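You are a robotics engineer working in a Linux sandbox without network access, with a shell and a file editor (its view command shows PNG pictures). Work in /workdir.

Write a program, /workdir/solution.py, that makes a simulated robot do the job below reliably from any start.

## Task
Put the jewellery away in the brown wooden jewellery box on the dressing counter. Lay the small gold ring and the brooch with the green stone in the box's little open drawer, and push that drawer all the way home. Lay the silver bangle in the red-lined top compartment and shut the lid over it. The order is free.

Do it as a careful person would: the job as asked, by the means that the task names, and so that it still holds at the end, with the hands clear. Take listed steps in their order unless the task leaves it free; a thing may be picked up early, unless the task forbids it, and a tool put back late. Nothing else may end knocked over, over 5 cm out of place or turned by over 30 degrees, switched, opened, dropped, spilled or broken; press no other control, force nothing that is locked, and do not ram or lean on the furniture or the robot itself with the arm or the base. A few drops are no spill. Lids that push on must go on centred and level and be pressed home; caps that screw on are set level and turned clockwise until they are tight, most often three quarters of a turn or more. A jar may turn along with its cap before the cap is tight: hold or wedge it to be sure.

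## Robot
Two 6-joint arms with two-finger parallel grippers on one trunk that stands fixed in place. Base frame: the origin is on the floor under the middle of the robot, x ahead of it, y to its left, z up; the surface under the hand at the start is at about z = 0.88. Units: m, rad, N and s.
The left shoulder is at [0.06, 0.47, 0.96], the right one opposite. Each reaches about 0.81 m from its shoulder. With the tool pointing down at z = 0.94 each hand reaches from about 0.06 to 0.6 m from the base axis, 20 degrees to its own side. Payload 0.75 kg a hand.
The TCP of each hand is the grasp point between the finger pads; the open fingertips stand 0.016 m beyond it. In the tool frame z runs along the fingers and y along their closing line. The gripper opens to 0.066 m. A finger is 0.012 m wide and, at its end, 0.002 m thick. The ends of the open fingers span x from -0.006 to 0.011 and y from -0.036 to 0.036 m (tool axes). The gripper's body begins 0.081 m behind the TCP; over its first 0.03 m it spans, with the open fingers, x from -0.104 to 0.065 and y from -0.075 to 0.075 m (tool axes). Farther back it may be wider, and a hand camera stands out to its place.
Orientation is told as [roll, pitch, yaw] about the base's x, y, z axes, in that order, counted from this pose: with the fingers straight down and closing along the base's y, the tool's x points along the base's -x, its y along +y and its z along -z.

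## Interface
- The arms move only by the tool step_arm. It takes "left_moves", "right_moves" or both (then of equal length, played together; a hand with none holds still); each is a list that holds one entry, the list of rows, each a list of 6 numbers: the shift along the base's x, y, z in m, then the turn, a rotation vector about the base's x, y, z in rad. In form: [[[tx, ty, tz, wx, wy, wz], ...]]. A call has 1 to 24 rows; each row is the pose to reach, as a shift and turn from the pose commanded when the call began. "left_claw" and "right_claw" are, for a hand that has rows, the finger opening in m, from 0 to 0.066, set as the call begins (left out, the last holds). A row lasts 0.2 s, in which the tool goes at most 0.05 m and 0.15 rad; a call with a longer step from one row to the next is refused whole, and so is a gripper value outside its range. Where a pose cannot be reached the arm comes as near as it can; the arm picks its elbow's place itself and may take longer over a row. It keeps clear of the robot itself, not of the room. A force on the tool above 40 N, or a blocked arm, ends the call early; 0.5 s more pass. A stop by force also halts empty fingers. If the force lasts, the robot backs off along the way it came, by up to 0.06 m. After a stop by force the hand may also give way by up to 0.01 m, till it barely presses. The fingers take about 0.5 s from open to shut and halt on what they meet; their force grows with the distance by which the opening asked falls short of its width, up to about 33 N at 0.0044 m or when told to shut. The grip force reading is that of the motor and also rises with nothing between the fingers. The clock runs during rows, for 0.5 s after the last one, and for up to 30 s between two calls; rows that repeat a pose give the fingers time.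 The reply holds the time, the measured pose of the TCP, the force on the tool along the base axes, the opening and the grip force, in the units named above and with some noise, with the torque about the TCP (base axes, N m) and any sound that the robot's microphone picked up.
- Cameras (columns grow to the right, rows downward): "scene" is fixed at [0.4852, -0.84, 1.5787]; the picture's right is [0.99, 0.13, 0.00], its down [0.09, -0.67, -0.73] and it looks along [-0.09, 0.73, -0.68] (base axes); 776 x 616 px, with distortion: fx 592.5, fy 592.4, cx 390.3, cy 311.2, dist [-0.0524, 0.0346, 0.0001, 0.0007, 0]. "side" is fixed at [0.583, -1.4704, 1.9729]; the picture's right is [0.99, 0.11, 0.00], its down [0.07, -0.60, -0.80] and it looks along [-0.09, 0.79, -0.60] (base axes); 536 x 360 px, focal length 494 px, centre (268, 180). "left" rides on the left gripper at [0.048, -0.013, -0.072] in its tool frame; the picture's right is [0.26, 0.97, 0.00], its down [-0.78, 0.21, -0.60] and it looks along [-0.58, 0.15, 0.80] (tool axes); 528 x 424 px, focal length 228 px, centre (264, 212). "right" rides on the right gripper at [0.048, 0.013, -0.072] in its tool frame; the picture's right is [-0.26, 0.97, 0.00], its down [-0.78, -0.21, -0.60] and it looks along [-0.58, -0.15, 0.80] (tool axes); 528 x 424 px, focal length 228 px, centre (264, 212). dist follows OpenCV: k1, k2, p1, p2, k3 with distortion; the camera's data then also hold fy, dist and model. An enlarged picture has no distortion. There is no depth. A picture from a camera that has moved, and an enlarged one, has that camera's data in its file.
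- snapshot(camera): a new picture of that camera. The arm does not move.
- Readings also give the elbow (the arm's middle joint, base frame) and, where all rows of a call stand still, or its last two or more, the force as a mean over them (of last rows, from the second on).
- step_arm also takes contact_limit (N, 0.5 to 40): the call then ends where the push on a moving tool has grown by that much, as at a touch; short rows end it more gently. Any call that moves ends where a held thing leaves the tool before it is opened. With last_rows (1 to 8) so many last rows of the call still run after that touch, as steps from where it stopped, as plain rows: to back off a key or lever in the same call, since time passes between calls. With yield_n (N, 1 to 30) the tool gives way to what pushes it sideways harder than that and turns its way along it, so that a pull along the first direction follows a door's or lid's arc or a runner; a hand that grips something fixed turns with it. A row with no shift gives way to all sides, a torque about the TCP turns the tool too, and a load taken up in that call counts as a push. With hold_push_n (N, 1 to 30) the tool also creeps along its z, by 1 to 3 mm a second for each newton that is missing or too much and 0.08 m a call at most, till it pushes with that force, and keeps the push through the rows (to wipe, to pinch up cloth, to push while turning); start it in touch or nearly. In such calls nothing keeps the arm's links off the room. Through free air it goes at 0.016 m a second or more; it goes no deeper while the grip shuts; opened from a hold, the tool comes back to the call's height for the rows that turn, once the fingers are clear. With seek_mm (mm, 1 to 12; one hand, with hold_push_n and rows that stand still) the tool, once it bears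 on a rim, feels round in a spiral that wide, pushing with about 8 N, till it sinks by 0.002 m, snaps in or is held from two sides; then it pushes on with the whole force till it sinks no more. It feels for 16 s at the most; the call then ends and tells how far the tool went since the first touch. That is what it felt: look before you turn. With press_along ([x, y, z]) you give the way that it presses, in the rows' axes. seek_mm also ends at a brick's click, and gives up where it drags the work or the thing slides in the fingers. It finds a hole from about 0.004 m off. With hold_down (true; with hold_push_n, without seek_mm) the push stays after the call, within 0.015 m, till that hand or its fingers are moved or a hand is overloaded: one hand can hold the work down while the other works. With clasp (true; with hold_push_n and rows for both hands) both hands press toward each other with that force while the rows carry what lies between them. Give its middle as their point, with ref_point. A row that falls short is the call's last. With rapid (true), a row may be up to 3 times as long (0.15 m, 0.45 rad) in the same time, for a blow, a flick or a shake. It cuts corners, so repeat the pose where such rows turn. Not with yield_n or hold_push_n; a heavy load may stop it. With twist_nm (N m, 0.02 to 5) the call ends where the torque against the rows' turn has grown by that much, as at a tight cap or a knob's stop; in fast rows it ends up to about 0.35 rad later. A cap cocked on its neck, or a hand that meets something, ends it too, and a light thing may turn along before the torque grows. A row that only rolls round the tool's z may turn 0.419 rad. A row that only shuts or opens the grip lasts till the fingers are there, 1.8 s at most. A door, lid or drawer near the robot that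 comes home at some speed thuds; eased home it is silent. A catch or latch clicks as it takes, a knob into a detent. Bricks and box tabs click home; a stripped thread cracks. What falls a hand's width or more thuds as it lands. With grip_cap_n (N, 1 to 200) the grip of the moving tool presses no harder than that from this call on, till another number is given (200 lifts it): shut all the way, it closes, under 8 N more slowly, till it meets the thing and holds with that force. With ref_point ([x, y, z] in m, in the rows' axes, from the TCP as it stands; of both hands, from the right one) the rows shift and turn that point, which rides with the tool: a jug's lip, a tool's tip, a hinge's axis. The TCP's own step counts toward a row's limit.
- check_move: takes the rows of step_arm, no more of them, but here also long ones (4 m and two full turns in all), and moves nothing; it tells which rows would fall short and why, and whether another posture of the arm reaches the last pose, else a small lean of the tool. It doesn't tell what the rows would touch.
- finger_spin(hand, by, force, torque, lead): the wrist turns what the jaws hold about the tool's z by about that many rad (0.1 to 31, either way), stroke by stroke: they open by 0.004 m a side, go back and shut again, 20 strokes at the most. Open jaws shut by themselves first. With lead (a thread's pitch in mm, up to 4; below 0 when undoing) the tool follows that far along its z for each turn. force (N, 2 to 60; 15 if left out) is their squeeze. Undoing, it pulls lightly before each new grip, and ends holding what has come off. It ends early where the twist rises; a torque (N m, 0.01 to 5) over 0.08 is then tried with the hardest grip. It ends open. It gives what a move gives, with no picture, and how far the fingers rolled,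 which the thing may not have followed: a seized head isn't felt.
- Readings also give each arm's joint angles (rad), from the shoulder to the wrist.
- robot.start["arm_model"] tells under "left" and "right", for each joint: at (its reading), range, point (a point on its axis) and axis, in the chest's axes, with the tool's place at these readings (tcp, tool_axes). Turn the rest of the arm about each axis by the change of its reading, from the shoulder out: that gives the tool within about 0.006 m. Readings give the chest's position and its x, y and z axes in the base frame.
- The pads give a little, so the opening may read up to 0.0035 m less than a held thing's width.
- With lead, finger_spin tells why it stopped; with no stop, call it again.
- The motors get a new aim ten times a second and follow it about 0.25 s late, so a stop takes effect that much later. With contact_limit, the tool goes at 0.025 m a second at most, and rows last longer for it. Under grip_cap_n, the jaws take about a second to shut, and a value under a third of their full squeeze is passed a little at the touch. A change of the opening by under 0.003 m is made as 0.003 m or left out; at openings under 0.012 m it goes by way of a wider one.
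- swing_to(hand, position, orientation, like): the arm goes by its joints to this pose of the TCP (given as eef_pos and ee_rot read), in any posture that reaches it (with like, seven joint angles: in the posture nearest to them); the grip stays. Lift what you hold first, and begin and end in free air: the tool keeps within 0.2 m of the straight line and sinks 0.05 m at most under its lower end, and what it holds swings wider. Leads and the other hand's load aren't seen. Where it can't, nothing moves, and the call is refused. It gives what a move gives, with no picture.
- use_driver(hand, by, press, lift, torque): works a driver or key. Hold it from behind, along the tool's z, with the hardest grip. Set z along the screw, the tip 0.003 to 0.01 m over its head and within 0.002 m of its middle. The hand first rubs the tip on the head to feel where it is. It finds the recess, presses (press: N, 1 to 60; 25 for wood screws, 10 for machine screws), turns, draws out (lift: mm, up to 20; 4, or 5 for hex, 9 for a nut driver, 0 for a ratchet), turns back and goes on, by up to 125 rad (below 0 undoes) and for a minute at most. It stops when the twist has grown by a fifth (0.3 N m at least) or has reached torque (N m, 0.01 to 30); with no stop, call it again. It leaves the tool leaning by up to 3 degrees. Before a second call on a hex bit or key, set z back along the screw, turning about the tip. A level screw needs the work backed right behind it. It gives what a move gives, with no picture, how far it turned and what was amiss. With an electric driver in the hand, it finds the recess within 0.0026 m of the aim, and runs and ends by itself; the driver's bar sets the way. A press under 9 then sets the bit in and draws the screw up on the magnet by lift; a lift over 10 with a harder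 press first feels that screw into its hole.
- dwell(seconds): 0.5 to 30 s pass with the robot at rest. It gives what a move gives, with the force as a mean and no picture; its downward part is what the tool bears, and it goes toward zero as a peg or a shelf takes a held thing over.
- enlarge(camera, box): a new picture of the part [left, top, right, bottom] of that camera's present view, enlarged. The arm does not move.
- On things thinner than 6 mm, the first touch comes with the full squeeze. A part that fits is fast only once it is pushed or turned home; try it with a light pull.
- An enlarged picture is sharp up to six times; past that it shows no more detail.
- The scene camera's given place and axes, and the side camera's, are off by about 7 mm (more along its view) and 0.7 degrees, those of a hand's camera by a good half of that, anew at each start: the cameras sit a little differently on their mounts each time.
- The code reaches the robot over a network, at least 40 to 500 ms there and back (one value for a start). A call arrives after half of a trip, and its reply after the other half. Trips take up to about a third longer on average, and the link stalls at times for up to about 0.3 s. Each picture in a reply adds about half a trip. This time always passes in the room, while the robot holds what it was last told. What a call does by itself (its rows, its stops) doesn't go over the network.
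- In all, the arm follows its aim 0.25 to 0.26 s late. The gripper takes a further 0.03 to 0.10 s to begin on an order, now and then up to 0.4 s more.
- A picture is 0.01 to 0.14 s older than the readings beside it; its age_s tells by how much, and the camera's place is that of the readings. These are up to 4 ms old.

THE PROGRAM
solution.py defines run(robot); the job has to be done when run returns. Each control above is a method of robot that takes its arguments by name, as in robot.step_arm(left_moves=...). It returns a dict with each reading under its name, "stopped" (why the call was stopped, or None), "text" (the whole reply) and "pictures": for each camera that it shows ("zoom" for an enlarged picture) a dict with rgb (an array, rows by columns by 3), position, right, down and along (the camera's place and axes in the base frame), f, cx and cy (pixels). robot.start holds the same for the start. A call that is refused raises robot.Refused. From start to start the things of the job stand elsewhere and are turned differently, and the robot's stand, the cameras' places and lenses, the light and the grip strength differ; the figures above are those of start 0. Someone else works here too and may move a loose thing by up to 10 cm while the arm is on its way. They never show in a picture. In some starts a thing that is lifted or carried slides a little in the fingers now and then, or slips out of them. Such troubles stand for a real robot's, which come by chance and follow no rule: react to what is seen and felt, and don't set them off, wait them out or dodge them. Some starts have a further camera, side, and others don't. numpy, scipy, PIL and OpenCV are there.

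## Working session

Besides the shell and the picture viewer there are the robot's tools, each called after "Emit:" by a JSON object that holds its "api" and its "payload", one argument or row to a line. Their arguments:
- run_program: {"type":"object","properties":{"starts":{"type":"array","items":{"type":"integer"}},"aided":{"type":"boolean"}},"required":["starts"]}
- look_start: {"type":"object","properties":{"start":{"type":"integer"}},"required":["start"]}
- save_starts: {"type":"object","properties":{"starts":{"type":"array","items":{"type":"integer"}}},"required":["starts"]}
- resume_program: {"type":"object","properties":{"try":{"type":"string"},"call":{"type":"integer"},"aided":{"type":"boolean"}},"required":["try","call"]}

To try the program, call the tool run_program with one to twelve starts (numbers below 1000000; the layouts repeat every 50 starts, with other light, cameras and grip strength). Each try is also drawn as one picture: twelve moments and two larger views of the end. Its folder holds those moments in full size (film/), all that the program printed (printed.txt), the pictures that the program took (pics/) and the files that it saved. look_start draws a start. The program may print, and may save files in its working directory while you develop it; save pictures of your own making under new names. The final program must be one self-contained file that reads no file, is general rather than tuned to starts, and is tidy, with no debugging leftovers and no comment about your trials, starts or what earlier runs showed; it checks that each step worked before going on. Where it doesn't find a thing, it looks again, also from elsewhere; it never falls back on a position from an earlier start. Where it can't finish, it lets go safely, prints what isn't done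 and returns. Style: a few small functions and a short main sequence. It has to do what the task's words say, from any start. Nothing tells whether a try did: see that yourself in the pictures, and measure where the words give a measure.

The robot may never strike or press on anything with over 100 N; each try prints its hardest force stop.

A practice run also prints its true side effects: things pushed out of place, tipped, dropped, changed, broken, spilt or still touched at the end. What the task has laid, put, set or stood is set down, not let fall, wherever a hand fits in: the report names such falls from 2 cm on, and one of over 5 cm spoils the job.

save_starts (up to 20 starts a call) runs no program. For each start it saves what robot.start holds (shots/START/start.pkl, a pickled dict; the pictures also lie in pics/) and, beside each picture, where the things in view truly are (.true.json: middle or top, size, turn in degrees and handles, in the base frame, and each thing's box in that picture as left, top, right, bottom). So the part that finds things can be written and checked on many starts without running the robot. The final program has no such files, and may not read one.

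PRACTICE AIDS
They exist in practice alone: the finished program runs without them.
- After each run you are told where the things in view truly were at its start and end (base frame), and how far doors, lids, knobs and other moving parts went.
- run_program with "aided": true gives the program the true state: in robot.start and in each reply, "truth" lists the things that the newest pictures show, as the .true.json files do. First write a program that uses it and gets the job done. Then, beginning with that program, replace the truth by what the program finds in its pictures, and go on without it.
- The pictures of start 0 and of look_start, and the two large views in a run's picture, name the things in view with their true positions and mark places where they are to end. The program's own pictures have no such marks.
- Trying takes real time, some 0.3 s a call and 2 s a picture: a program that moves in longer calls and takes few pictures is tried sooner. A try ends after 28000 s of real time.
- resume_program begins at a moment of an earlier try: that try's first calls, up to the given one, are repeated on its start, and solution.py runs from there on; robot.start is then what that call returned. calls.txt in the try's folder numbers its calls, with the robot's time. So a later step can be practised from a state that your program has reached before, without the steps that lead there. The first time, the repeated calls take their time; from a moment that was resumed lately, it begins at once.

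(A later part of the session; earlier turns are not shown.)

```bash
cd /workdir && cat src/70_plan.py src/80_steps.py
```

```text
# ---------------------------------------------------------------- choosing poses and paths

YAWS, TILTS = np.radians(np.arange(0, 360, 15)), np.radians(np.arange(-45, 46, 7.5))
# The tool's axes by [yaw, roll, pitch]. Without roll the fingers close along a level line.
TURNS = about(2, YAWS)[:, None, None] @ about(0, TILTS)[:, None] @ about(1, TILTS) @ DOWN
LEVEL = TURNS[:, len(TILTS) // 2, None]
# The cost of laying a piece down askew, by the tool's [roll, pitch] and the pitch at which it was taken.
ASKEW = (np.arccos(np.cos(TILTS)[:, None, None] * np.cos(TILTS[:, None] - TILTS)) / 0.24) ** 3
# Angles of the wrist's last joint, one of which a carry passes. Taking and laying cost more the farther they are from it.
SPINS = np.linspace(-2.7, 2.7, 10)
# How much wider than a piece the fingers open to take it and to let it go.
SPARE, RELEASE = 0.012, 0.007
# How far over its goal the tip arrives: on the counter and in the box.
HOVER, HIGH = 0.035, 0.055
RELAY_COST = 4
TOUCHING = 40


def cheapest(costs, what):
    """The index of the least cost, if that is bearable."""
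    if not costs.min() < TOUCHING:
        raise Trouble(f"no hand can {what}")
    return np.unravel_index(costs.argmin(), costs.shape)


def strain(q):
    """The cost of a posture. It grows near the joints' ends, most of all as the elbow straightens."""
    slack = np.minimum(q - LOWEST, HIGHEST - q)
    cost = 2 * (np.maximum(1 - slack / [0.1, 0.1, 0.4, 0.8, 0.2, 0.15], 0) ** 2).sum(-1)
    return np.where(slack.min(-1) >= 0, cost, np.inf)


def crowding(arm, room, q, opening, pitch, spares):
    """For each spare, the cost of lack of room round an arm: none with its margins and that spare, TOUCHING at a touch."""
    points, radii, margins = arm.balls(q, opening, pitch)
    gaps = room.distance(points) - radii
    return [TOUCHING * np.maximum(1 - (gaps / (margins + spare)).min(-1), 0) ** 3 for spare in spares]


def rate(arm, room, p, R, opening, spare=0.0, rise=HIGH):
    """The cost of poses, by the arm's strain there and a little above, and by lack of room."""
    q = arm.joints(p, R)
    cost = (strain(q) + strain(arm.joints(p + rise * UP, R))) / 2
    possible = np.isfinite(cost)
    cost[possible] += crowding(arm, room, q[possible], opening, 0.007, [spare])[0]
    return cost


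def resting_tip(kind, place, R, middle, askew=0.0):
    """Where the tip is when a piece, held with its middle at that point of the tool, is down on a place."""
    way = (R @ middle[..., None])[..., 0]
    fingers = 0.005 * np.abs(R[..., 2, 0]) + kind.width / 2 * np.abs(R[..., 2, 1])
    way[..., 2] = -np.maximum(kind.half + kind.radius * np.sin(askew) - way[..., 2], fingers)
    return place - way


def grip_points(kind):
    """The ways to hold a piece: its middle in the tool's axes. A bangle may hang out to either side."""
    return np.array([[0, side * kind.offset, -0.0045] for side in ((1, -1) if kind.offset else (1,))])


def rate_holds(arm, room, kind, places, turns, spare):
    """The costs of holding a piece on places, by [place, grip point, yaw, roll, pitch, spin]."""
    p = resting_tip(kind, places[:, None, None, None, None], turns, grip_points(kind)[:, None, None, None])
    R = np.broadcast_to(turns, p.shape + (3,))
    return rate(arm, room, p, R, kind.width + spare)[..., None] + 0.3 * np.abs(arm.joints(p, R)[..., 5:] - SPINS)


def rate_taking(arm, room, kind, places):
    """The costs of taking a piece from places, by [place, grip point, yaw, pitch, spin]."""
    return rate_holds(arm, room, kind, places, LEVEL, SPARE)[:, :, :, 0] + (TILTS[:, None] / 0.5) ** 2


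def rate_laying(arm, room, kind, places):
    """The least costs of laying a piece on any of the places, by [grip point, pitch at which it is taken, spin]."""
    return (rate_holds(arm, room, kind, places, TURNS, RELEASE).min((0, 2))[:, :, :, None] + ASKEW[..., None]).min((1, 2))


def homes(box, kind, laid):
    """The places in the box where a piece may go, given those laid before."""
    if kind is BANGLE:
        return box.world(grid([0], [-0.028, -0.02, 0, 0.02, 0.028], [TOP_FLOOR]))
    across = np.linspace(-0.04, 0.04, 9) if laid.keys() - {BANGLE} else [-0.035, -0.028, 0.028, 0.035]
    places = grid(0.046 + box.drawer / 2 + np.array([0, 0.004]), across, [DRAWER_FLOOR])
    for other in laid.values():
        places = places[norm(places - other) > 0.042]
    return box.world(places)


def is_home(box, kind, place):
    x, y, z = box.local(place)
    if kind is BANGLE:
        return abs(z - TOP_FLOOR) < 0.005 and abs(x) < 0.01 and abs(y) < 0.042
    return abs(z - DRAWER_FLOOR) < 0.005 and x < FRONT + box.drawer - kind.radius and abs(y) < 0.072 - kind.radius


def staging_places(room, arms, loose):
    """Bare spots of the counter that are near to the given arms."""
    places = grid(np.arange(room.front + 0.06, 0.6, 0.025), np.arange(-0.35, 0.36, 0.025), [COUNTER])
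    space = np.min([room.clutter(places) + 0.015, room.box.distance(places + 0.02 * UP)]
                   + [norm(places - place) - 0.03 for place in loose], 0)
    far = np.max([norm(places - arm.base) for arm in arms], 0)
    cost = np.maximum(far, 0.45) - 0.5 * np.minimum(space, 0.1) + 0.02 * room.exposure(places)
    return places[np.argsort(np.where(space > 0.055, cost, 9))[:48:2]]


def choose_grip(arms, room, kind, place, view, places, loose):
    """How to take a piece so that it can be laid on one of the places, if need be by way of the counter.

    Returns the arm, the grip point, the tool's axes, and the spot where it is to be handed on or None.
    """
    rough = snags(view, kind, place, LEVEL[:, 0, 0, :, 1])
    rough = np.array([np.roll(rough, len(YAWS) // 2), rough])
    rough = rough if kind.offset else rough.max(0)
    taking = np.array([rate_taking(arm, room, kind, place[None])[0] + rough[..., None, None] for arm in arms])
    laying = np.array([rate_laying(arm, room, kind, places) for arm in arms])
    spots, onward = [None], laying[None]
    if (taking.min(2) + laying).min() > taking.min() + RELAY_COST:
        stages = staging_places(room, arms, loose)
        if room.box.covered:
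            stages = np.r_[stages, room.box.world(grid([0], [-0.03, 0, 0.03], [LID_TOP]))]
        there = np.array([rate_taking(arm, room, kind, stages).min(2) for arm in arms]).swapaxes(0, 1)
        rest = (there + laying).min((1, 2, 3, 4)) + room.exposure(stages) + RELAY_COST
        spots, onward = spots + list(stages), np.r_[onward, there + rest.reshape(-1, 1, 1, 1, 1)]
    spot, which, side, yaw, pitch, _ = cheapest(taking + onward[:, :, :, None], f"take the {kind.name}")
    return arms[which], grip_points(kind)[side], LEVEL[yaw, 0, pitch], spots[spot]


def choose_laying(arm, room, places):
    """The best of the places for the piece in the hand, the tool's axes there, and how far askew it comes down."""
    load = arm.load
    askew = np.arccos(np.clip(TURNS[..., 2, :] @ load.axes[:, 2], -1, 1))
    R, askew = TURNS[askew < 0.6], askew[askew < 0.6]
    p = resting_tip(load.kind, places[:, None], R, load.middle, askew)
    cost = rate(arm, room, p, np.broadcast_to(R, p.shape + (3,)), load.kind.width + RELEASE) + (askew / 0.24) ** 3
    place, best = cheapest(cost + 0.3 * norm(arm.joints(p, R) - arm.q), f"lay the {load.kind.name} down")
    return places[place], R[best], askew[best]


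def viewpoint(arm, room, target, distances, favourite):
    """Joint angles that show a target above the fingers, if possible from the favourite direction."""
    R = TURNS[::2].reshape(-1, 3, 3)
    sight = R @ arm.lens_axes @ about(0, 0.33) @ UP
    distances = np.array(distances)[:, None]
    p = target - distances[..., None] * sight - R @ arm.lens
    R = np.broadcast_to(R, p.shape + (3,))
    q = arm.joints(p, R)
    cost = rate(arm, room, p, R, OPEN, 0.06, 0) + 8 * norm(sight + favourite) ** 2 + 15 * (distances - distances[0])
    return q[cheapest(cost + 0.4 * norm(q - arm.q), "look there")]


def cheapest_way(costs, start, end):
    """The cells of a lattice of costs that lead from one cell to another at the least sum."""
    steps = grid(*[[-1, 0, 1]] * 3)
    lengths, costs = 0.3 * norm(steps), np.pad(costs, 1, constant_values=np.inf)
    total, way = np.full(costs.shape, np.inf), [np.add(start, 1)]
    total[tuple(np.add(end, 1))] = 0
    for _ in range(sum(costs.shape) + 20):
        total = np.minimum(total, costs + ndimage.grey_erosion(total, structure=-lengths.reshape(3, 3, 3)))
    while total[tuple(way[-1])] > 0:
        way.append(way[-1] + steps[(total[tuple((way[-1] + steps).T)] + lengths + ~steps.any(1)).argmin()])
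    return tuple(np.transpose(way) - 1)


def find_path(arm, room, goal):
    """Joint angles that lead to the goal, bent aside and up to keep clear. A load goes low and well over the counter."""
    def crowded(q):
        tight, narrow = crowding(arm, room, q, arm.opening, 0.028, [0.003, 0.03])
        return 5 * tight + narrow

    if not arm.other.parked:
        room = room.shared_with(arm.other, arm.other.q[None])
    straight = np.linspace(arm.q, goal, 37)
    if not arm.load and crowded(straight).max() < 0.1:
        return straight[1:]
    count = int(max(norm(np.diff(arm.pose(straight)[0], axis=0)).sum() / 0.018, norm((goal - arm.q)[3:]) / 0.13, 8))
    shares = np.arange(-5, count + 6)[:, None] / count
    p = arm.pose(arm.q + shares * (goal - arm.q))[0]
    first, last = p[5], p[-6]
    p[:, 2:] = first[2] + ramp(shares, 0, 1) * (last - first)[2]
    shifts = 0.02 * grid([0], range(-8, 9), range(-4, 11)).reshape(17, 15, 3) @ about(2, np.arctan2(*(last - first)[1::-1])).T
    tips, wrists = p[:, None, None] + shifts, (arm.q + ramp(shares, 0.1, 0.8) * (goal - arm.q))[:, None, None, 3:]
    q = stiff_wristed(tips - arm.base, wrists)
    costs = crowded(q) + np.minimum(0.3 * strain(q), 5 * TOUCHING) + norm(shifts)
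    if arm.load:
        costs += 20 * np.abs(tips[..., 2] - COUNTER - HOVER - 0.01) + room.exposure(tips)
    path = q[cheapest_way(costs, (5, 8, 4), (count + 5, 8, 4))]
    for _ in range(2):
        path[1:-1] = (path[:-2] + 2 * path[1:-1] + path[2:]) / 4
    costs = crowded(path)
    if costs.max() > TOUCHING + max(costs[0], costs[-1]):
        raise Trouble(f"no clear way for the {arm.name} arm")
    return path[1:]

# ---------------------------------------------------------------- handling the pieces

def travel(arm, room, q):
    arm.move(find_path(arm, room, q), 0.6 if arm.load else 1.0, learn=False)


def view_from(arm, room, target, distances, favourite):
    travel(arm, room, viewpoint(arm, room, target, distances, favourite))
    arm.grip(OPEN)
    return arm.look()


def touch_down(arm, p, R):
    """Lower the tip in small steps to the surface near p. Returns where that is."""
    arm.go(p + 0.013 * UP, R)
    for height in np.arange(0.01, -0.025, -0.003):
        before = arm.pose()[0][2] - p[2]
        arm.move([arm.joints(p + height * UP, R)], learn=False)
        reached = arm.pose()[0][2] - p[2]
        if before - reached < 0.0015 and reached - height > (0.0015 if arm.bearing > 0 else 0.007):
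            arm.move([arm.q], learn=False)
            return p + reached * UP
        if reached < -0.015:
            break
    raise Trouble("the fingers met nothing")


def sight(view, kind, place, reach, least):
    """Where a piece rests, near a place and at its height, or None where nothing has the least likeness."""
    found = spot_piece(view, kind, place + kind.half * UP, (reach, reach))
    found = [spot for score, spot in found if score > least and norm((spot - place)[:2]) < reach]
    return found[0] - kind.half * UP if found else None


def check_hold(arm):
    if not arm.load.kind.fits(arm.opening):
        raise Trouble(f"the {arm.load.kind.name} is not in the hand")


def take(arm, room, kind, place, middle, R):
    """Pick a piece up from about a place. The hand follows it by sight all the way down, and feels for the surface."""
    def tip():
        return resting_tip(kind, place, R, middle)

    def follow():
        seen = sight(arm.look(), kind, place, 0.018, 0.22)
        if seen is None:
            raise Trouble(f"the {kind.name} is not where it was")
        return seen

    arm.grip(kind.width + SPARE)
    travel(arm, room, arm.joints(tip() + HOVER * UP, R))
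    place = follow()
    for _ in range(3):
        arm.go(tip() + 0.018 * UP, R, 0.002)
        before, place = place, follow()
        if norm(place - before) < 0.004:
            break
    for _ in range(4):
        place = place + touch_down(arm, tip(), R) - tip()
        seen = sight(arm.look(), kind, place, 0.018, 0.22)
        place = place if seen is None else seen
        off = np.abs((tip() - arm.pose()[0]) @ R)
        if off[0] < 0.003 + 0.1 * kind.offset and off[1] < 0.0045:
            break
        arm.lift(0.016)
    else:
        raise Trouble(f"the fingers do not get round the {kind.name}")
    p, R_now = arm.pose()
    arm.grip(0.0)
    if not kind.fits(arm.opening):
        arm.grip(kind.width + SPARE)
        raise Trouble(f"the fingers missed the {kind.name}")
    arm.load = Load(kind, np.r_[0, middle[1], 0] + (place + kind.half * UP - p) @ R_now * [1, 0, 1], R_now.T)
    arm.lift(HOVER)
    check_hold(arm)


def check_load(arm, view):
    """See how the piece sits in the fingers, in case it has slid."""
    check_hold(arm)
    load = arm.load
    own = replace(view, p=(arm.lens - load.middle) @ load.axes, R=load.axes.T @ arm.lens_axes)
    seen = sight(own, load.kind, -load.kind.half * UP, 0.015, 0.25)
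    if seen is not None:
        load.middle = load.middle + load.axes @ (seen * [1, 1, 0]) * [1, 0, 1]


def let_go(arm):
    width, arm.load = max(arm.load.kind.width, arm.opening), None
    arm.grip(width + RELEASE)
    arm.lift(HIGH)


def set_on_counter(arm, room, places):
    """Set the piece in the hand down on one of the places. Returns that place."""
    place, R, askew = choose_laying(arm, room, places)
    p = resting_tip(arm.load.kind, place, R, arm.load.middle, askew)
    travel(arm, room, arm.joints(p + HOVER * UP, R))
    touch_down(arm, p, R)
    let_go(arm)
    return place


def lay_in_box(arm, room, places):
    """Lower the piece in the hand to one of the places, finding the box anew on the way. Returns that place."""
    place, R, askew = choose_laying(arm, room, places)
    local = room.box.local(place)

    def tip():
        return resting_tip(arm.load.kind, room.box.world(local), R, arm.load.middle, askew)

    travel(arm, room, arm.joints(tip() + HIGH * UP, R))
    for height in (HOVER + 0.005, 0.018):
        view = arm.look()
        check_load(arm, view)
        before, room.box = room.box, arm.see_box(view, room.box)
        if (np.abs(room.box.state - before.state) > [0.02, 0.02, 0.15, 0.01, 0.2]).any():
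            raise Trouble("the box is not as it was")
        arm.go(tip() + height * UP, R, 0.0015)
    arm.go(tip() + 0.006 * UP, R, 0.0025, 2)
    check_hold(arm)
    let_go(arm)
    return room.box.world(local)


# ---------------------------------------------------------------- shutting the box

STRADDLE, RUN_UP = 0.042, 0.007
# Where the drawer may be pushed: on the knob's end, or on its face beside the knob.
PUSH_SPOTS = np.r_[[KNOB_END], grid([FRONT], [-0.055, -0.03, 0.03, 0.055], [0.028])]


def astride_lid(box, angle, across, R):
    """Where the tip is when the lid's edge, at that angle, leans on the front finger: on its very end when nearly shut."""
    edge = box.world(HINGE + np.stack(np.broadcast_arrays(0.1015 * np.cos(angle), across, 0.1015 * np.sin(angle)), -1))
    forth = R[..., 1] * np.sign(R[..., 1] @ box.axes[:, 0])[..., None]
    return edge + np.interp(angle, [0, 0.2], [0.003, 0.012]) * R[..., 2] - STRADDLE / 2 * forth


def choose_lid_hold(arms, room):
    """The arm, the place across the lid and the tool's axes for the whole swing."""
    box, across = room.box, np.array([-0.05, 0, 0.05])[:, None]
    lean, side, pitch = grid(np.radians([15, 22, 30, 37]), [-np.pi / 2, np.pi / 2], TILTS).T
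    R = box.axes @ about(1, lean) @ about(2, side) @ about(1, pitch) @ DOWN
    costs = 15 * np.abs(across) + (pitch / 0.6) ** 2 + ((lean - 0.45) / 0.2) ** 2
    for angle in np.linspace(box.lid, 0.25, 3):
        p = astride_lid(box, angle, across, R)
        costs = costs + np.array([rate(arm, room.having(replace(box, lid=0)), p, np.broadcast_to(R, p.shape + (3,)), STRADDLE)
                                  for arm in arms])
    which, place, best = cheapest(costs, "shut the lid")
    return arms[which], across[place, 0], R[best]


def lower_lid(arm, room, across, R):
    """Swing the lid down between the fingers: the rear one pushes it, and the front one keeps it from falling."""
    box = room.box
    start = astride_lid(box, box.lid - 0.13, across, R)
    arm.grip(STRADDLE)
    travel(arm, room, arm.joints(start - 0.045 * R[:, 2], R))
    arm.go(start - 0.03 * R[:, 2], R)
    arm.go(start, R, tries=2)
    path = [astride_lid(box, angle, across, R) for angle in np.linspace(box.lid - 0.13, 0.05, 14)]
    arm.move([arm.joints(p, R) for p in path], 0.15, learn=False)
    arm.move([arm.joints(path[-1] + 0.012 * box.axes[:, 0], R)], 0.04, learn=False)
    room.box = replace(box, lid=0.0)
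    arm.lift(HOVER)


def at_drawer(box, out, spot, R):
    """Where the tip of the shut fingers is as their side touches a spot of the drawer, when that is so far out."""
    forth = box.axes[:, 0]
    thickness = np.abs(forth @ R) @ [0.008, 0.0055, 0]
    return box.world(spot + [out, 0, 0]) + 0.008 * R[..., 2] + thickness[..., None] * forth


def choose_stroke(arm, room, start, end):
    """The cost of pushing the drawer from so far out to so far, and that stroke: its end, spot, first and last axes."""
    box, spots, R = room.box, PUSH_SPOTS[:None if end else 1, None], TURNS.reshape(-1, 3, 3)
    starts, ends = (rate(arm, room.having(replace(box, drawer=out - KNOB)), at_drawer(box, out, spots, R),
                         np.broadcast_to(R, (len(spots),) + R.shape), 0)
                    + 15 * np.abs(spots[..., 1]) + 2 * (box.axes[:, 0] @ R)[:, 0] ** 2 + 1 + R[:, 2, 2]
                    for out in (start + RUN_UP, end))
    spot = (starts.min(1) + ends.min(1)).argmin()
    last = (ends[spot] + 0.5 * np.minimum(starts[spot], 5)).argmin()
    costs = starts[spot] + (Rotation.from_matrix(R @ R[last].T).magnitude() / 0.4) ** 2
    return costs.min() + ends[spot, last], (end, PUSH_SPOTS[spot], R[costs.argmin()], R[last])


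def choose_hold_down(arm, room):
    """The cost of holding the box down, and how: the point on the shut lid and the tool's axes."""
    spots = grid([-0.028, 0, 0.028], np.linspace(-0.06, 0.06, 5), [LID_TOP])
    toward = np.arctan2(*(room.box.world(0 * UP) - arm.base)[1::-1])
    yaw, lean, spin = grid(toward + np.radians([-40, -20, 0, 20, 40]), np.radians(np.arange(0, 76, 12.5)), YAWS[::3]).T
    R = about(2, yaw) @ about(1, -lean) @ about(2, spin) @ DOWN
    p = room.box.world(spots)[:, None] + 0.005 * np.sin(lean)[:, None] * UP
    costs = rate(arm, room, p + 0.01 * UP, np.broadcast_to(R, p.shape + (3,)), 0) + 0.5 * lean ** 2
    costs += np.abs(spots[:, None]) @ [15, 35, 0]
    spot, best = np.unravel_index(costs.argmin(), costs.shape)
    return costs.min(), (p[spot, best], R[best])


def choose_shutting(arms, room):
    """The arm that pushes the drawer, its strokes, and how the other one holds the box."""
    box, options = room.box, []
    stops = [box.drawer, 0.025, 0] if box.drawer > 0.035 else [box.drawer, 0]
    for arm in arms:
        costs, strokes = zip(*[choose_stroke(arm, room, start, end) for start, end in zip(stops, stops[1:])])
        postures = np.array([arm.joints(at_drawer(box, end, spot, R), R) for end, spot, _, R in strokes])
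        more, hold = choose_hold_down(arm.other, room.shared_with(arm, postures))
        options.append((sum(costs) + more, arm, strokes, hold))
    return options[cheapest(np.array([option[0] for option in options]), "shut the drawer")[0]][1:]


def hold_down(arm, room, p, R):
    """Press the lid home with the shut fingers and keep pressing, so that the box cannot slide."""
    arm.grip(0.0)
    travel(arm, room, arm.joints(p + HOVER * UP, R))
    touch_down(arm, p, R)
    arm.send(np.array([arm.aim] * 12), hold_push_n=14, press_along=[0, 0, -1], hold_down=True)


def press_home(arm, home, R, way):
    """Push on in small steps till the tip stays behind its aim, or is well past home."""
    lags = []
    for depth in np.arange(-0.008, 0.015, 0.002):
        arm.move([arm.joints(home + depth * way, R)], learn=False)
        reached = (arm.pose()[0] - home) @ way
        lags.append(depth - reached)
        if reached > 0.006 or lags[-1] - min(lags) > (0.004 if reached > -0.005 else 0.009):
            return


def push_drawer(arm, room, end, spot, first, last):
    """Push the drawer in till it is so far out. The last stroke feels for the stop."""
    def tip(out, R):
        return at_drawer(room.box, out, spot, R)

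    arm.grip(0.0)
    travel(arm, room, arm.joints(tip(room.box.drawer + RUN_UP, first) - 0.05 * first[:, 2], first))
    room.box = arm.see_box(arm.look(), room.box)
    outs = np.linspace(room.box.drawer + RUN_UP, max(end, 0.01), 5)
    turns = turn(np.linspace(0, 1, 5)[:, None] * Rotation.from_matrix(last @ first.T).as_rotvec()) @ first
    for back in (0.022, 0):
        arm.go(tip(outs[0], first) - back * first[:, 2], first)
    arm.move([arm.joints(tip(out, R), R) for out, R in zip(outs, turns)], 0.1, learn=False)
    if not end:
        press_home(arm, tip(0, last), last, -room.box.axes[:, 0])
    room.box = replace(room.box, drawer=end)
    arm.move([arm.joints(tip(end + RUN_UP, last) - back * last[:, 2], last) for back in (0, 0.05)], 0.4, learn=False)
```

```bash
cd /workdir && cat src/90_main.py; cat devsol.py; cat t33.py
```

```text
# ---------------------------------------------------------------- the job

PIECES = (BANGLE, BROOCH, RING)


def candidates(view, box, kind, around, taken):
    """Where a piece may lie near a point, on the counter or in or on the box: [(score, place), ...], best first."""
    found = []
    for height in (0.002, DRAWER_FLOOR, LID_TOP if box.covered else TOP_FLOOR):
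        if height < 0.005 or box.distance(around) < 0.1:
            for score, spot in spot_piece(view, kind, np.r_[around[:2], COUNTER + height + kind.half], (0.13, 0.13)):
                rests = abs(box.height_under(spot) - height) < 0.004 and (height > 0.005 or box.distance(spot) > kind.radius - 0.004)
                if rests and all(norm(spot - box.world(other)) > 0.02 for other in taken):
                    found.append((score, spot - kind.half * UP))
    return sorted(found, key=lambda pair: -pair[0])


class Job:
    """What is known: the room, where the loose pieces were last seen, and where in the box the others lie."""

    def __init__(self, robot):
        self.robot, self.arms = robot, [Arm(robot, "right"), Arm(robot, "left")]
        self.arms[0].other, self.arms[1].other = self.arms[::-1]
        self.room, self.loose, self.laid = None, {}, {}

    def park(self, arm):
        if not arm.parked:
            arm.move(find_path(arm, self.room, arm.rest) if self.room else [arm.rest], learn=False)

    def fixed_view(self):
        for arm in self.arms:
            self.park(arm)
        return make_view(self.robot.snapshot(camera="scene")["pictures"]["scene"])

    def survey(self):
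        """Find the box, and at first the clutter, with the fixed camera."""
        view = self.fixed_view()
        if self.room:
            likes = [self.room.box, *self.room.box.variants()]
            fits = [fit_box(view, guess) for like in likes for guess in (like, search_box(view, like, 0.61))]
            box, share = fits[np.argmax([share + 0.05 * (number < 2) for number, (_, share) in enumerate(fits)])]
        else:
            box, share = fit_box(view, search_box(view, Box(0, 0, 0), np.pi))
        if share < 0.45:
            raise Trouble("the box is not to be seen")
        self.room = self.room.having(box) if self.room else Room(view, box)

    def inspect_box(self, arm):
        box = self.room.box
        view = view_from(arm, self.room, box.world([0.05, 0, 0.035]), (0.25, 0.32, 0.39), box.axes @ [0.25, 0, 0.97])
        self.room.box = arm.see_box(view, box, box.variants())
        return arm.place_view(view, arm.error)

    def use(self, arm):
        """Get the other arm out of the way, and let this one learn where it is."""
        self.park(arm.other)
        if not arm.knows_box:
            self.inspect_box(arm)

    def leads(self, kind):
        """Places worth a close look for a piece: where it was, what the fixed camera takes for jewellery, the rest."""
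        if kind in self.loose:
            yield self.loose[kind]
        view, middle = self.fixed_view(), np.array([0.47, 0, COUNTER + 0.007])
        found = [pair for other in PIECES if other not in self.laid
                 for pair in spot_piece(view, other, middle, (0.25, 0.65), 0.0015)[:3]]
        yield from (spot for _, spot in sorted(found, key=lambda pair: -pair[0]))
        yield self.room.box.world([0, 0, 0])
        yield from grid(self.room.front + np.array([0.12, 0.28]), [-0.4, -0.2, 0, 0.2, 0.4], [COUNTER])

    def look_at(self, place):
        """The nearer arm, and its view of a place."""
        arm = min(self.arms, key=lambda arm: norm(arm.base - place) + 0.15 * arm.parked)
        self.use(arm)
        if norm(self.room.box.local(place)[:2] - [0.03, 0]) < 0.09:
            return arm, self.inspect_box(arm)
        toward = (arm.base - place) * [0.5, 0.5, 0] + UP
        return arm, view_from(arm, self.room, place, (0.2, 0.26, 0.34), toward / norm(toward))

    def find(self, kind):
        """Look with a hand till a piece is seen in an enlarged picture, noting others that lie about. Returns the view."""
        visited = []
        for lead in self.leads(kind):
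            if any(norm(lead - other) < 0.08 for other in visited[1:]):
                continue
            visited.append(lead)
            arm, view = self.look_at(lead)
            found = {other: candidates(view, self.room.box, other, lead, self.laid.values())
                     for other in PIECES if other not in self.laid}
            seen = {other: pairs[0][1] for other, pairs in found.items() if pairs and pairs[0][0] > 0.7}
            for _, place in found[kind][:3]:
                seen[kind] = sight(arm.look(view.frame(place, kind.radius + 0.025)), kind, place, 0.012, 0.4)
                if seen[kind] is not None:
                    self.loose.update(seen)
                    self.room.flatten(seen)
                    return view
        raise Trouble(f"the {kind.name} is not to be seen")

    def stow(self, kind):
        """Bring a piece into the box, by way of the counter if need be, and see it lying there."""
        for _ in range(4):
            view, room = self.find(kind), self.room
            if is_home(room.box, kind, self.loose[kind]):
                self.laid[kind] = room.box.local(self.loose.pop(kind))
                return
            others = [place for other, place in self.loose.items() if other is not kind]
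            arm, middle, R, spot = choose_grip(self.arms, room, kind, self.loose[kind], view, homes(room.box, kind, self.laid), others)
            self.use(arm)
            take(arm, room, kind, self.loose[kind], middle, R)
            places = homes(room.box, kind, self.laid) if spot is None else spot[None]
            self.loose[kind] = (lay_in_box if places[0, 2] > COUNTER else set_on_counter)(arm, room, places)
        raise Trouble(f"the {kind.name} does not get into the box")

    def shut_lid(self):
        if self.room.box.lid > 0.35:
            arm, *how = choose_lid_hold(self.arms, self.room)
            self.use(arm)
            lower_lid(arm, self.room, *how)
            self.inspect_box(arm)
        if self.room.box.lid > 0.35:
            raise Trouble("the lid is still open")

    def box_is_shut(self):
        """Look at the drawer and the lid with the hand that is nearer to the box's front."""
        arm = min(self.arms, key=lambda arm: norm(arm.base - self.room.box.world([0.25, 0, 0])))
        self.park(arm.other)
        view, box = self.inspect_box(arm), self.room.box
        if box.drawer < 0.012:
            box.drawer = max(box.drawer, drawer_by_knob(view, box))
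        return box.drawer < 0.0025 and box.covered

    def shut_drawer(self):
        """One hand pushes the drawer while the other holds the box down by its lid."""
        if self.box_is_shut():
            return
        for arm in sorted(self.arms, key=lambda arm: arm.parked):
            self.use(arm)
        arm, strokes, hold = choose_shutting(self.arms, self.room)
        self.park(arm)
        hold_down(arm.other, self.room, *hold)
        for stroke in strokes:
            push_drawer(arm, self.room, *stroke)
        arm.other.reset_aim()
        arm.other.lift(HOVER)
        if not self.box_is_shut():
            raise Trouble("the drawer or the lid is not home")

    def back_off(self):
        """Raise the hands, and set down on the counter what one of them still holds."""
        for arm in self.arms:
            if not arm.parked:
                arm.reset_aim()
                arm.lift(HOVER)
            if arm.load and arm.opening < 0.003:
                self.loose[arm.load.kind], arm.load = np.r_[arm.pose()[0][:2], COUNTER], None
            if arm.load:
                kind = arm.load.kind
                self.loose[kind] = set_on_counter(arm, self.room, staging_places(self.room, [arm], self.loose.values()))

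    def attempt(self, step):
        """Do a step, after a trouble again from a fresh look. Tells whether it was done."""
        for number in range(6):
            try:
                if number:
                    self.back_off()
                if number or not self.room:
                    self.survey()
                step()
                return True
            except (Trouble, self.robot.Refused) as trouble:
                print(f"Trouble: {trouble}.")
        return False

    def withdraw(self):
        if any(arm.load for arm in self.arms):
            raise Trouble("a hand is not empty")
        for arm in self.arms:
            self.park(arm)


def run(robot):
    job = Job(robot)
    steps = {"lay the bangle in the top": partial(job.stow, BANGLE),
             "shut the lid": job.shut_lid,
             "lay the brooch in the drawer": partial(job.stow, BROOCH),
             "lay the ring in the drawer": partial(job.stow, RING),
             "shut the drawer": job.shut_drawer}
    for arm in job.arms:
        arm.reset_aim()
    for name in list(steps):
        if not job.attempt(steps[name]):
            break
        del steps[name]
    job.attempt(job.withdraw)
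    print("Not done: " + "; ".join(steps) + "." if steps else "The jewellery is put away.")
import sys,shutil,importlib.util,pickle,glob; sys.path.insert(0,'/workdir')
import dev,traceback
def load(path):
    sp=importlib.util.spec_from_file_location('sol',path);m=importlib.util.module_from_spec(sp);sys.modules['sol']=m;sp.loader.exec_module(m);return m
def resume(sol,r):
    """find the checkpoint whose readings are those of robot.start"""
    import os
    lines=[l.split() for l in open('/workdir/resume.txt')]
    run,n=[l for l in lines if l[0].split('_')[1]==os.getcwd().split('_')[-1]][0] if '_start' in os.getcwd() else lines[0]
    if 'clock' not in r.last: r.last={'clock':0}
    cks=sorted(glob.glob(f'/workdir/runs/{run}/ck_*.pkl'));f=f'/workdir/runs/{run}/ck_{int(n):03d}.pkl';job=pickle.load(open(f,'rb'))
    for o in(job,*job.arms): o.robot=r
    skip=[cks.index(f)];att=job.attempt;reset=sol.Arm.reset_aim;sol.Arm.reset_aim=lambda a:None
    def attempt(self,step):
        skip[0]-=1
        if skip[0]>=0: return True
        sol.Arm.reset_aim=reset;return real(self,step)
    real=sol.Job.attempt;sol.Job.attempt=attempt;cls=sol.Job
    cls.__new__=lambda c,*a:job;cls.__init__=lambda *a:None
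def run(robot):
    shutil.copy('/workdir/sol.py','sol_used.py');sol=load('sol_used.py');r=dev.Logged(robot)
    load_trace=importlib.util.spec_from_file_location('tr','/workdir/tracer.py');t=importlib.util.module_from_spec(load_trace);load_trace.loader.exec_module(t)
    t.install(sol,r,open('trace.txt','w'))
    try:
        if robot.start.get('clock',9)>1: resume(sol,r)
        sol.run(r)
    except Exception: print(traceback.format_exc()[-900:])
"""replay a run; for each see_box, list share/overlap of all variants"""
import sys,dev,exp,pickle,numpy as np,contextlib,io
from dataclasses import astuple
new=exp.load('sol.py');run=sys.argv[1];last=int(sys.argv[2])
sol=exp.load(f'runs/{run}/sol_used.py');r=dev.Replay(run);r.c=r.c[:last+1];f=sol.fit_outline
def g(unpack,state,spread,reaches):
    o=f(unpack,state,spread,reaches);b,v=unpack(o[0])
    print(r.n,'d%.0f l%.0f share %.2f ov %.2f'%(b.drawer*1e3,np.degrees(b.lid),o[2],new.overlap(v,new.Box(*astuple(b)))),'chi %.1f'%((o[0]-state)@np.linalg.solve(spread,o[0]-state)),file=sys.stderr);return o
sol.fit_outline=g
try:
    with contextlib.redirect_stdout(io.StringIO()): sol.run(r)
except dev.End: pass
```

```bash
cd /workdir && ls runs | tail -30; cat tracer.py; cat dev.py; for r in 016_start31 016_start2; do echo $r; python t33.py $r 9999 2>&1 | head -60; done
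```

```text
006_start7
007_start0
007_start14
007_start7
008_start14
009_start0
009_start14
009_start22
010_start0
011_start0
011_start1
011_start15
011_start29
011_start38
011_start7
012_start1
012_start12
012_start15
012_start16
012_start29
012_start38
013_start16
014_start16
015_start1
016_start12
016_start2
016_start21
016_start31
016_start32
016_start4
"""wraps sol's functions to write a trace (dev only)"""
import numpy as np,time,traceback,pickle
def install(sol,r,out):
    np.set_printoptions(precision=1,suppress=True,linewidth=220)
    mm=lambda v:(np.asarray(v)*1e3).round(1)
    def log(*a): print('%3d %5.1f'%(r.n,r.last['clock']),*a,file=out,flush=True)
    def wrap(o,name,after=None,before=None):
        if not hasattr(o,name): return
        f=getattr(o,name)
        def g(*a,**k):
            if before: before(*a,**k)
            try: v=f(*a,**k)
            except sol.Trouble as t:
                if not hasattr(t,'told'): log('TROUBLE in',name,t);t.told=1
                raise
            if after: after(v,*a,**k)
            return v
        setattr(o,name,g)
    def tr(name):
        t=r.truth.get(name);return '' if not t else ('T',mm(t['centre']),'tilt %s'%t.get('tilt'),t.get('now',''))
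    def trbox():
        T=r.truth
        if 'jewellery box' not in T: return ''
        return 'T',mm(T['jewellery box']['centre'][:2]),(T['jewellery box']['yaw']-90)%360,T.get('jewellery box drawer',{}).get('now'),T.get('jewellery box lid',{}).get('now')
    def box(b): return mm([b.x,b.y]),'yaw %.1f drawer %.1f lid %.1f'%(np.degrees(b.yaw)%360,b.drawer*1e3,np.degrees(b.lid))
    def ang(R):
        y,p,x=sol.Rotation.from_matrix(R@sol.DOWN).as_euler('ZXY',degrees=True);return '(yaw %.0f roll %.0f pitch %.0f)'%(y,p,x)
    st={'shares':[],'spots':[]}
    def heard(v,a,*x,**k):
        for l in r.last['text'].split('\n'):
            if l.startswith('heard'): log('HEARD',l)
    wrap(sol.Arm,'send',heard)
    wrap(sol.Arm,'move',lambda v,a,path,*x,**k:log('    mv',a.name[0],len(path),'tip',mm(a.pose()[0]),'e',mm(a.pose()[0]-a.pose(path[-1])[0]),'F',np.round(r.last[a.name+'_contact_force']),'bear %.1f bend %.2f'%(a.bearing,a.q[2])))
    wrap(sol.Arm,'grip',lambda v,a,w:w or log('    grip',a.opening,r.last[a.name+'_finger_force']))
    wrap(sol.Arm,'see_box',lambda v,a,*x,**k:log('  see_box',a.name[0],st['shares'],'dtip',mm(a.pose()[0]-st['p']),*box(v),*trbox()),lambda a,*x,**k:st.update(p=a.pose()[0],shares=[]))
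    wrap(sol,'fit_outline',lambda v,*a,**k:st['shares'].append(round(float(v[2]),2)))
    wrap(sol,'fit_box',lambda v,*a,**k:st.setdefault('sv',[]).append(round(float(v[1]),2)))
    wrap(sol.Job,'survey',lambda v,j:log('survey',*box(j.room.box),st.pop('sv'),*trbox()))
    wrap(sol,'spot_piece',lambda v,*a,**k:st['spots'].extend(v))
    top=lambda:[(round(s,2),mm(p).round().astype(int).tolist()) for s,p in sorted(st['spots'],key=lambda x:-x[0])[:2]]
    clear=lambda *a,**k:st.update(spots=[])
    wrap(sol,'candidates',lambda v,view,b,kind,*a:log('  cand',kind.name,[(round(s,2),mm(p).round().astype(int).tolist()) for s,p in v[:2]],*tr(kind.name)[:2]))
    wrap(sol,'sight',lambda v,view,kind,place,*a:log('  sight',kind.name,None if v is None else mm(v-place),top()[:1],*tr(kind.name)),clear)
    wrap(sol,'touch_down',lambda v,a,p,*x,**k:log('  touch off',mm(v-p)[2]))
    wrap(sol,'press_home',lambda v,a,p,R,way:log('  pressed',mm((a.pose()[0]-p)@way)))
    wrap(sol,'drawer_by_knob',lambda v,view,b:log('  knob',mm(v),'fit',mm(b.drawer),'cam',mm(b.local(view.p))))
    wrap(sol,'cheapest',lambda v,c,what:c.min()>2.5 and log('  cost',what,'%.1f'%c.min()))
    wrap(sol,'take',lambda v,a,*x:log('took',mm(a.load.middle),a.opening),lambda a,room,kind,place,middle,R:log('TAKE',a.name,kind.name,mm(place),mm(middle[1]),ang(R)))
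    wrap(sol,'choose_laying',lambda v,a,room,*x:log('LAY',a.name,mm(v[0]),'local',mm(room.box.local(v[0])),ang(v[1]),'askew %.0f'%np.degrees(v[2])))
    wrap(sol,'push_drawer',None,lambda a,room,end,spot,F,R:log('DRAWER',a.name,end,mm(spot),ang(F),ang(R)))
    wrap(sol,'hold_down',None,lambda a,room,p,R:log('HOLD',a.name,mm(room.box.local(p)),ang(R)))
    wrap(sol,'lower_lid',None,lambda a,room,across,R:log('LID',a.name,across,ang(R)))
    for n in('find_path','lay_in_box','set_on_counter','check_hold'): wrap(sol,n)
    for n in('stow','shut_lid','shut_drawer','find'): wrap(sol.Job,n)
    def keep(job,*a):
        for o in(job,*job.arms): o.robot=None
        pickle.dump(job,open('ck_%03d.pkl'%r.n,'wb'))
        for o in(job,*job.arms): o.robot=r
    wrap(sol.Job,'attempt',None,keep)
"""development harness: logs every call so a run can be replayed offline"""
import pickle,zlib,time,numpy as np
class Logged:
    def __init__(s,robot):
        s._r=robot;s.start=robot.start;s.Refused=robot.Refused;s._f=open('calls.pkl','wb');s.n=0;s.last=robot.start;s.truth={}
        s._put('start',{},robot.start)
    def _put(s,name,kw,o):
        pickle.dump((name,kw,o),s._f);s._f.flush()
        if isinstance(o,dict):
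            if 'clock' in o: s.last=o
            for t in o.get('truth') or []: s.truth[t['name']]=t
    def __getattr__(s,name):
        f=getattr(s._r,name)
        def call(**kw):
            try:o=f(**kw)
            except s.Refused as e:
                s._put(name,kw,str(e));raise
            s.n+=1;s._put(name,kw,o);return o
        return call
def calls(run):
    f=open(f'/workdir/runs/{run}/calls.pkl','rb');out=[]
    while True:
        try:out.append(pickle.load(f))
        except EOFError:return out
class End(BaseException):pass
class Replay:
    class Refused(Exception):pass
    def __init__(s,run):
        s.c=calls(run);s.start=s.c[0][2];s.n=0;s.last=s.start;s.truth={t['name']:t for t in s.start.get('truth') or []}
    def __getattr__(s,name):
        def call(**kw):
            s.n+=1
            if s.n>=len(s.c) or s.c[s.n][0]!=name: raise End(f'{s.n} {name}')
            o=s.c[s.n][2]
            if isinstance(o,str): raise s.Refused(o)
            if 'clock' in o: s.last=o
            for t in o.get('truth') or []: s.truth[t['name']]=t
            return o
        return call
016_start31
5 d60 l85 share 0.96 ov 0.88 chi 0.4
9 d60 l85 share 0.84 ov 0.89 chi 0.6
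45 d60 l86 share 0.93 ov 0.90 chi 1.2
65 d60 l85 share 0.77 ov 0.78 chi 0.6
69 d60 l85 share 0.79 ov 0.76 chi 0.1
76 d60 l86 share 0.94 ov 0.88 chi 0.6
87 d61 l-0 share 0.96 ov 0.71 chi 0.8
152 d61 l-0 share 1.00 ov 0.79 chi 0.2
155 d59 l-0 share 1.00 ov 0.79 chi 0.1
162 d61 l-0 share 0.93 ov 0.63 chi 0.6
225 d61 l-0 share 0.96 ov 0.78 chi 0.3
227 d59 l-0 share 0.92 ov 0.77 chi 0.1
235 d61 l-0 share 0.96 ov 0.62 chi 0.4
239 d61 l-0 share 0.92 ov 0.62 chi 0.1
254 d60 l0 share 1.00 ov 0.76 chi 0.4
261 d26 l0 share 0.86 ov 0.73 chi 0.3
282 d-0 l-0 share 0.92 ov 0.62 chi 0.2
016_start2
5 d60 l85 share 0.92 ov 0.89 chi 0.2
9 d58 l86 share 0.97 ov 0.92 chi 2.9
44 d60 l86 share 0.95 ov 0.86 chi 5.3
60 d60 l85 share 0.73 ov 0.86 chi 0.5
62 d60 l85 share 0.74 ov 0.85 chi 0.1
69 d60 l85 share 0.92 ov 0.72 chi 0.3
80 d60 l0 share 0.97 ov 0.88 chi 0.6
132 d60 l0 share 0.95 ov 0.81 chi 0.5
134 d59 l-0 share 0.95 ov 0.83 chi 0.0
142 d59 l-0 share 0.91 ov 0.79 chi 0.4
199 d60 l-0 share 1.00 ov 0.81 chi 0.3
202 d59 l-0 share 1.00 ov 0.83 chi 0.0
210 d60 l-0 share 0.91 ov 0.80 chi 0.3
214 d59 l-0 share 0.92 ov 0.80 chi 0.0
231 d62 l1 share 0.63 ov 0.74 chi 2.1
231 d60 l1 share 0.48 ov 0.74 chi 0.1
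231 d60 l1 share 0.48 ov 0.74 chi 0.1
238 d26 l1 share 0.70 ov 0.87 chi 1.4
238 d30 l0 share 0.91 ov 0.87 chi 0.4
238 d30 l0 share 0.92 ov 0.87 chi 0.4
263 d30 l0 share 0.62 ov 0.78 chi 0.1
263 d30 l0 share 0.62 ov 0.78 chi 1.3
263 d-0 l-0 share 0.97 ov 0.92 chi 0.1
263 d-0 l-0 share 0.97 ov 0.92 chi 0.1
263 d-0 l85 share 0.48 ov 0.38 chi 0.1
263 d0 l85 share 0.14 ov 0.32 chi 0.2
263 d15 l-0 share 0.65 ov 0.84 chi 0.1
263 d15 l-0 share 0.65 ov 0.84 chi 1.1
263 d15 l85 share 0.34 ov 0.36 chi 0.1
263 d15 l85 share 0.13 ov 0.31 chi 0.2
263 d30 l-0 share 0.62 ov 0.78 chi 0.1
263 d30 l-0 share 0.62 ov 0.78 chi 1.3
263 d30 l85 share 0.33 ov 0.34 chi 0.1
263 d30 l85 share 0.13 ov 0.29 chi 0.2
263 d45 l-0 share 0.60 ov 0.72 chi 0.1
263 d45 l-0 share 0.60 ov 0.72 chi 1.3
263 d45 l85 share 0.33 ov 0.32 chi 0.1
263 d45 l85 share 0.11 ov 0.35 chi 2.3
263 d60 l-0 share 0.57 ov 0.67 chi 0.1
263 d60 l-0 share 0.58 ov 0.67 chi 0.0
263 d60 l85 share 0.32 ov 0.31 chi 0.1
263 d60 l85 share 0.13 ov 0.38 chi 0.1
266 d-1 l0 share 0.97 ov 0.91 chi 0.6
```

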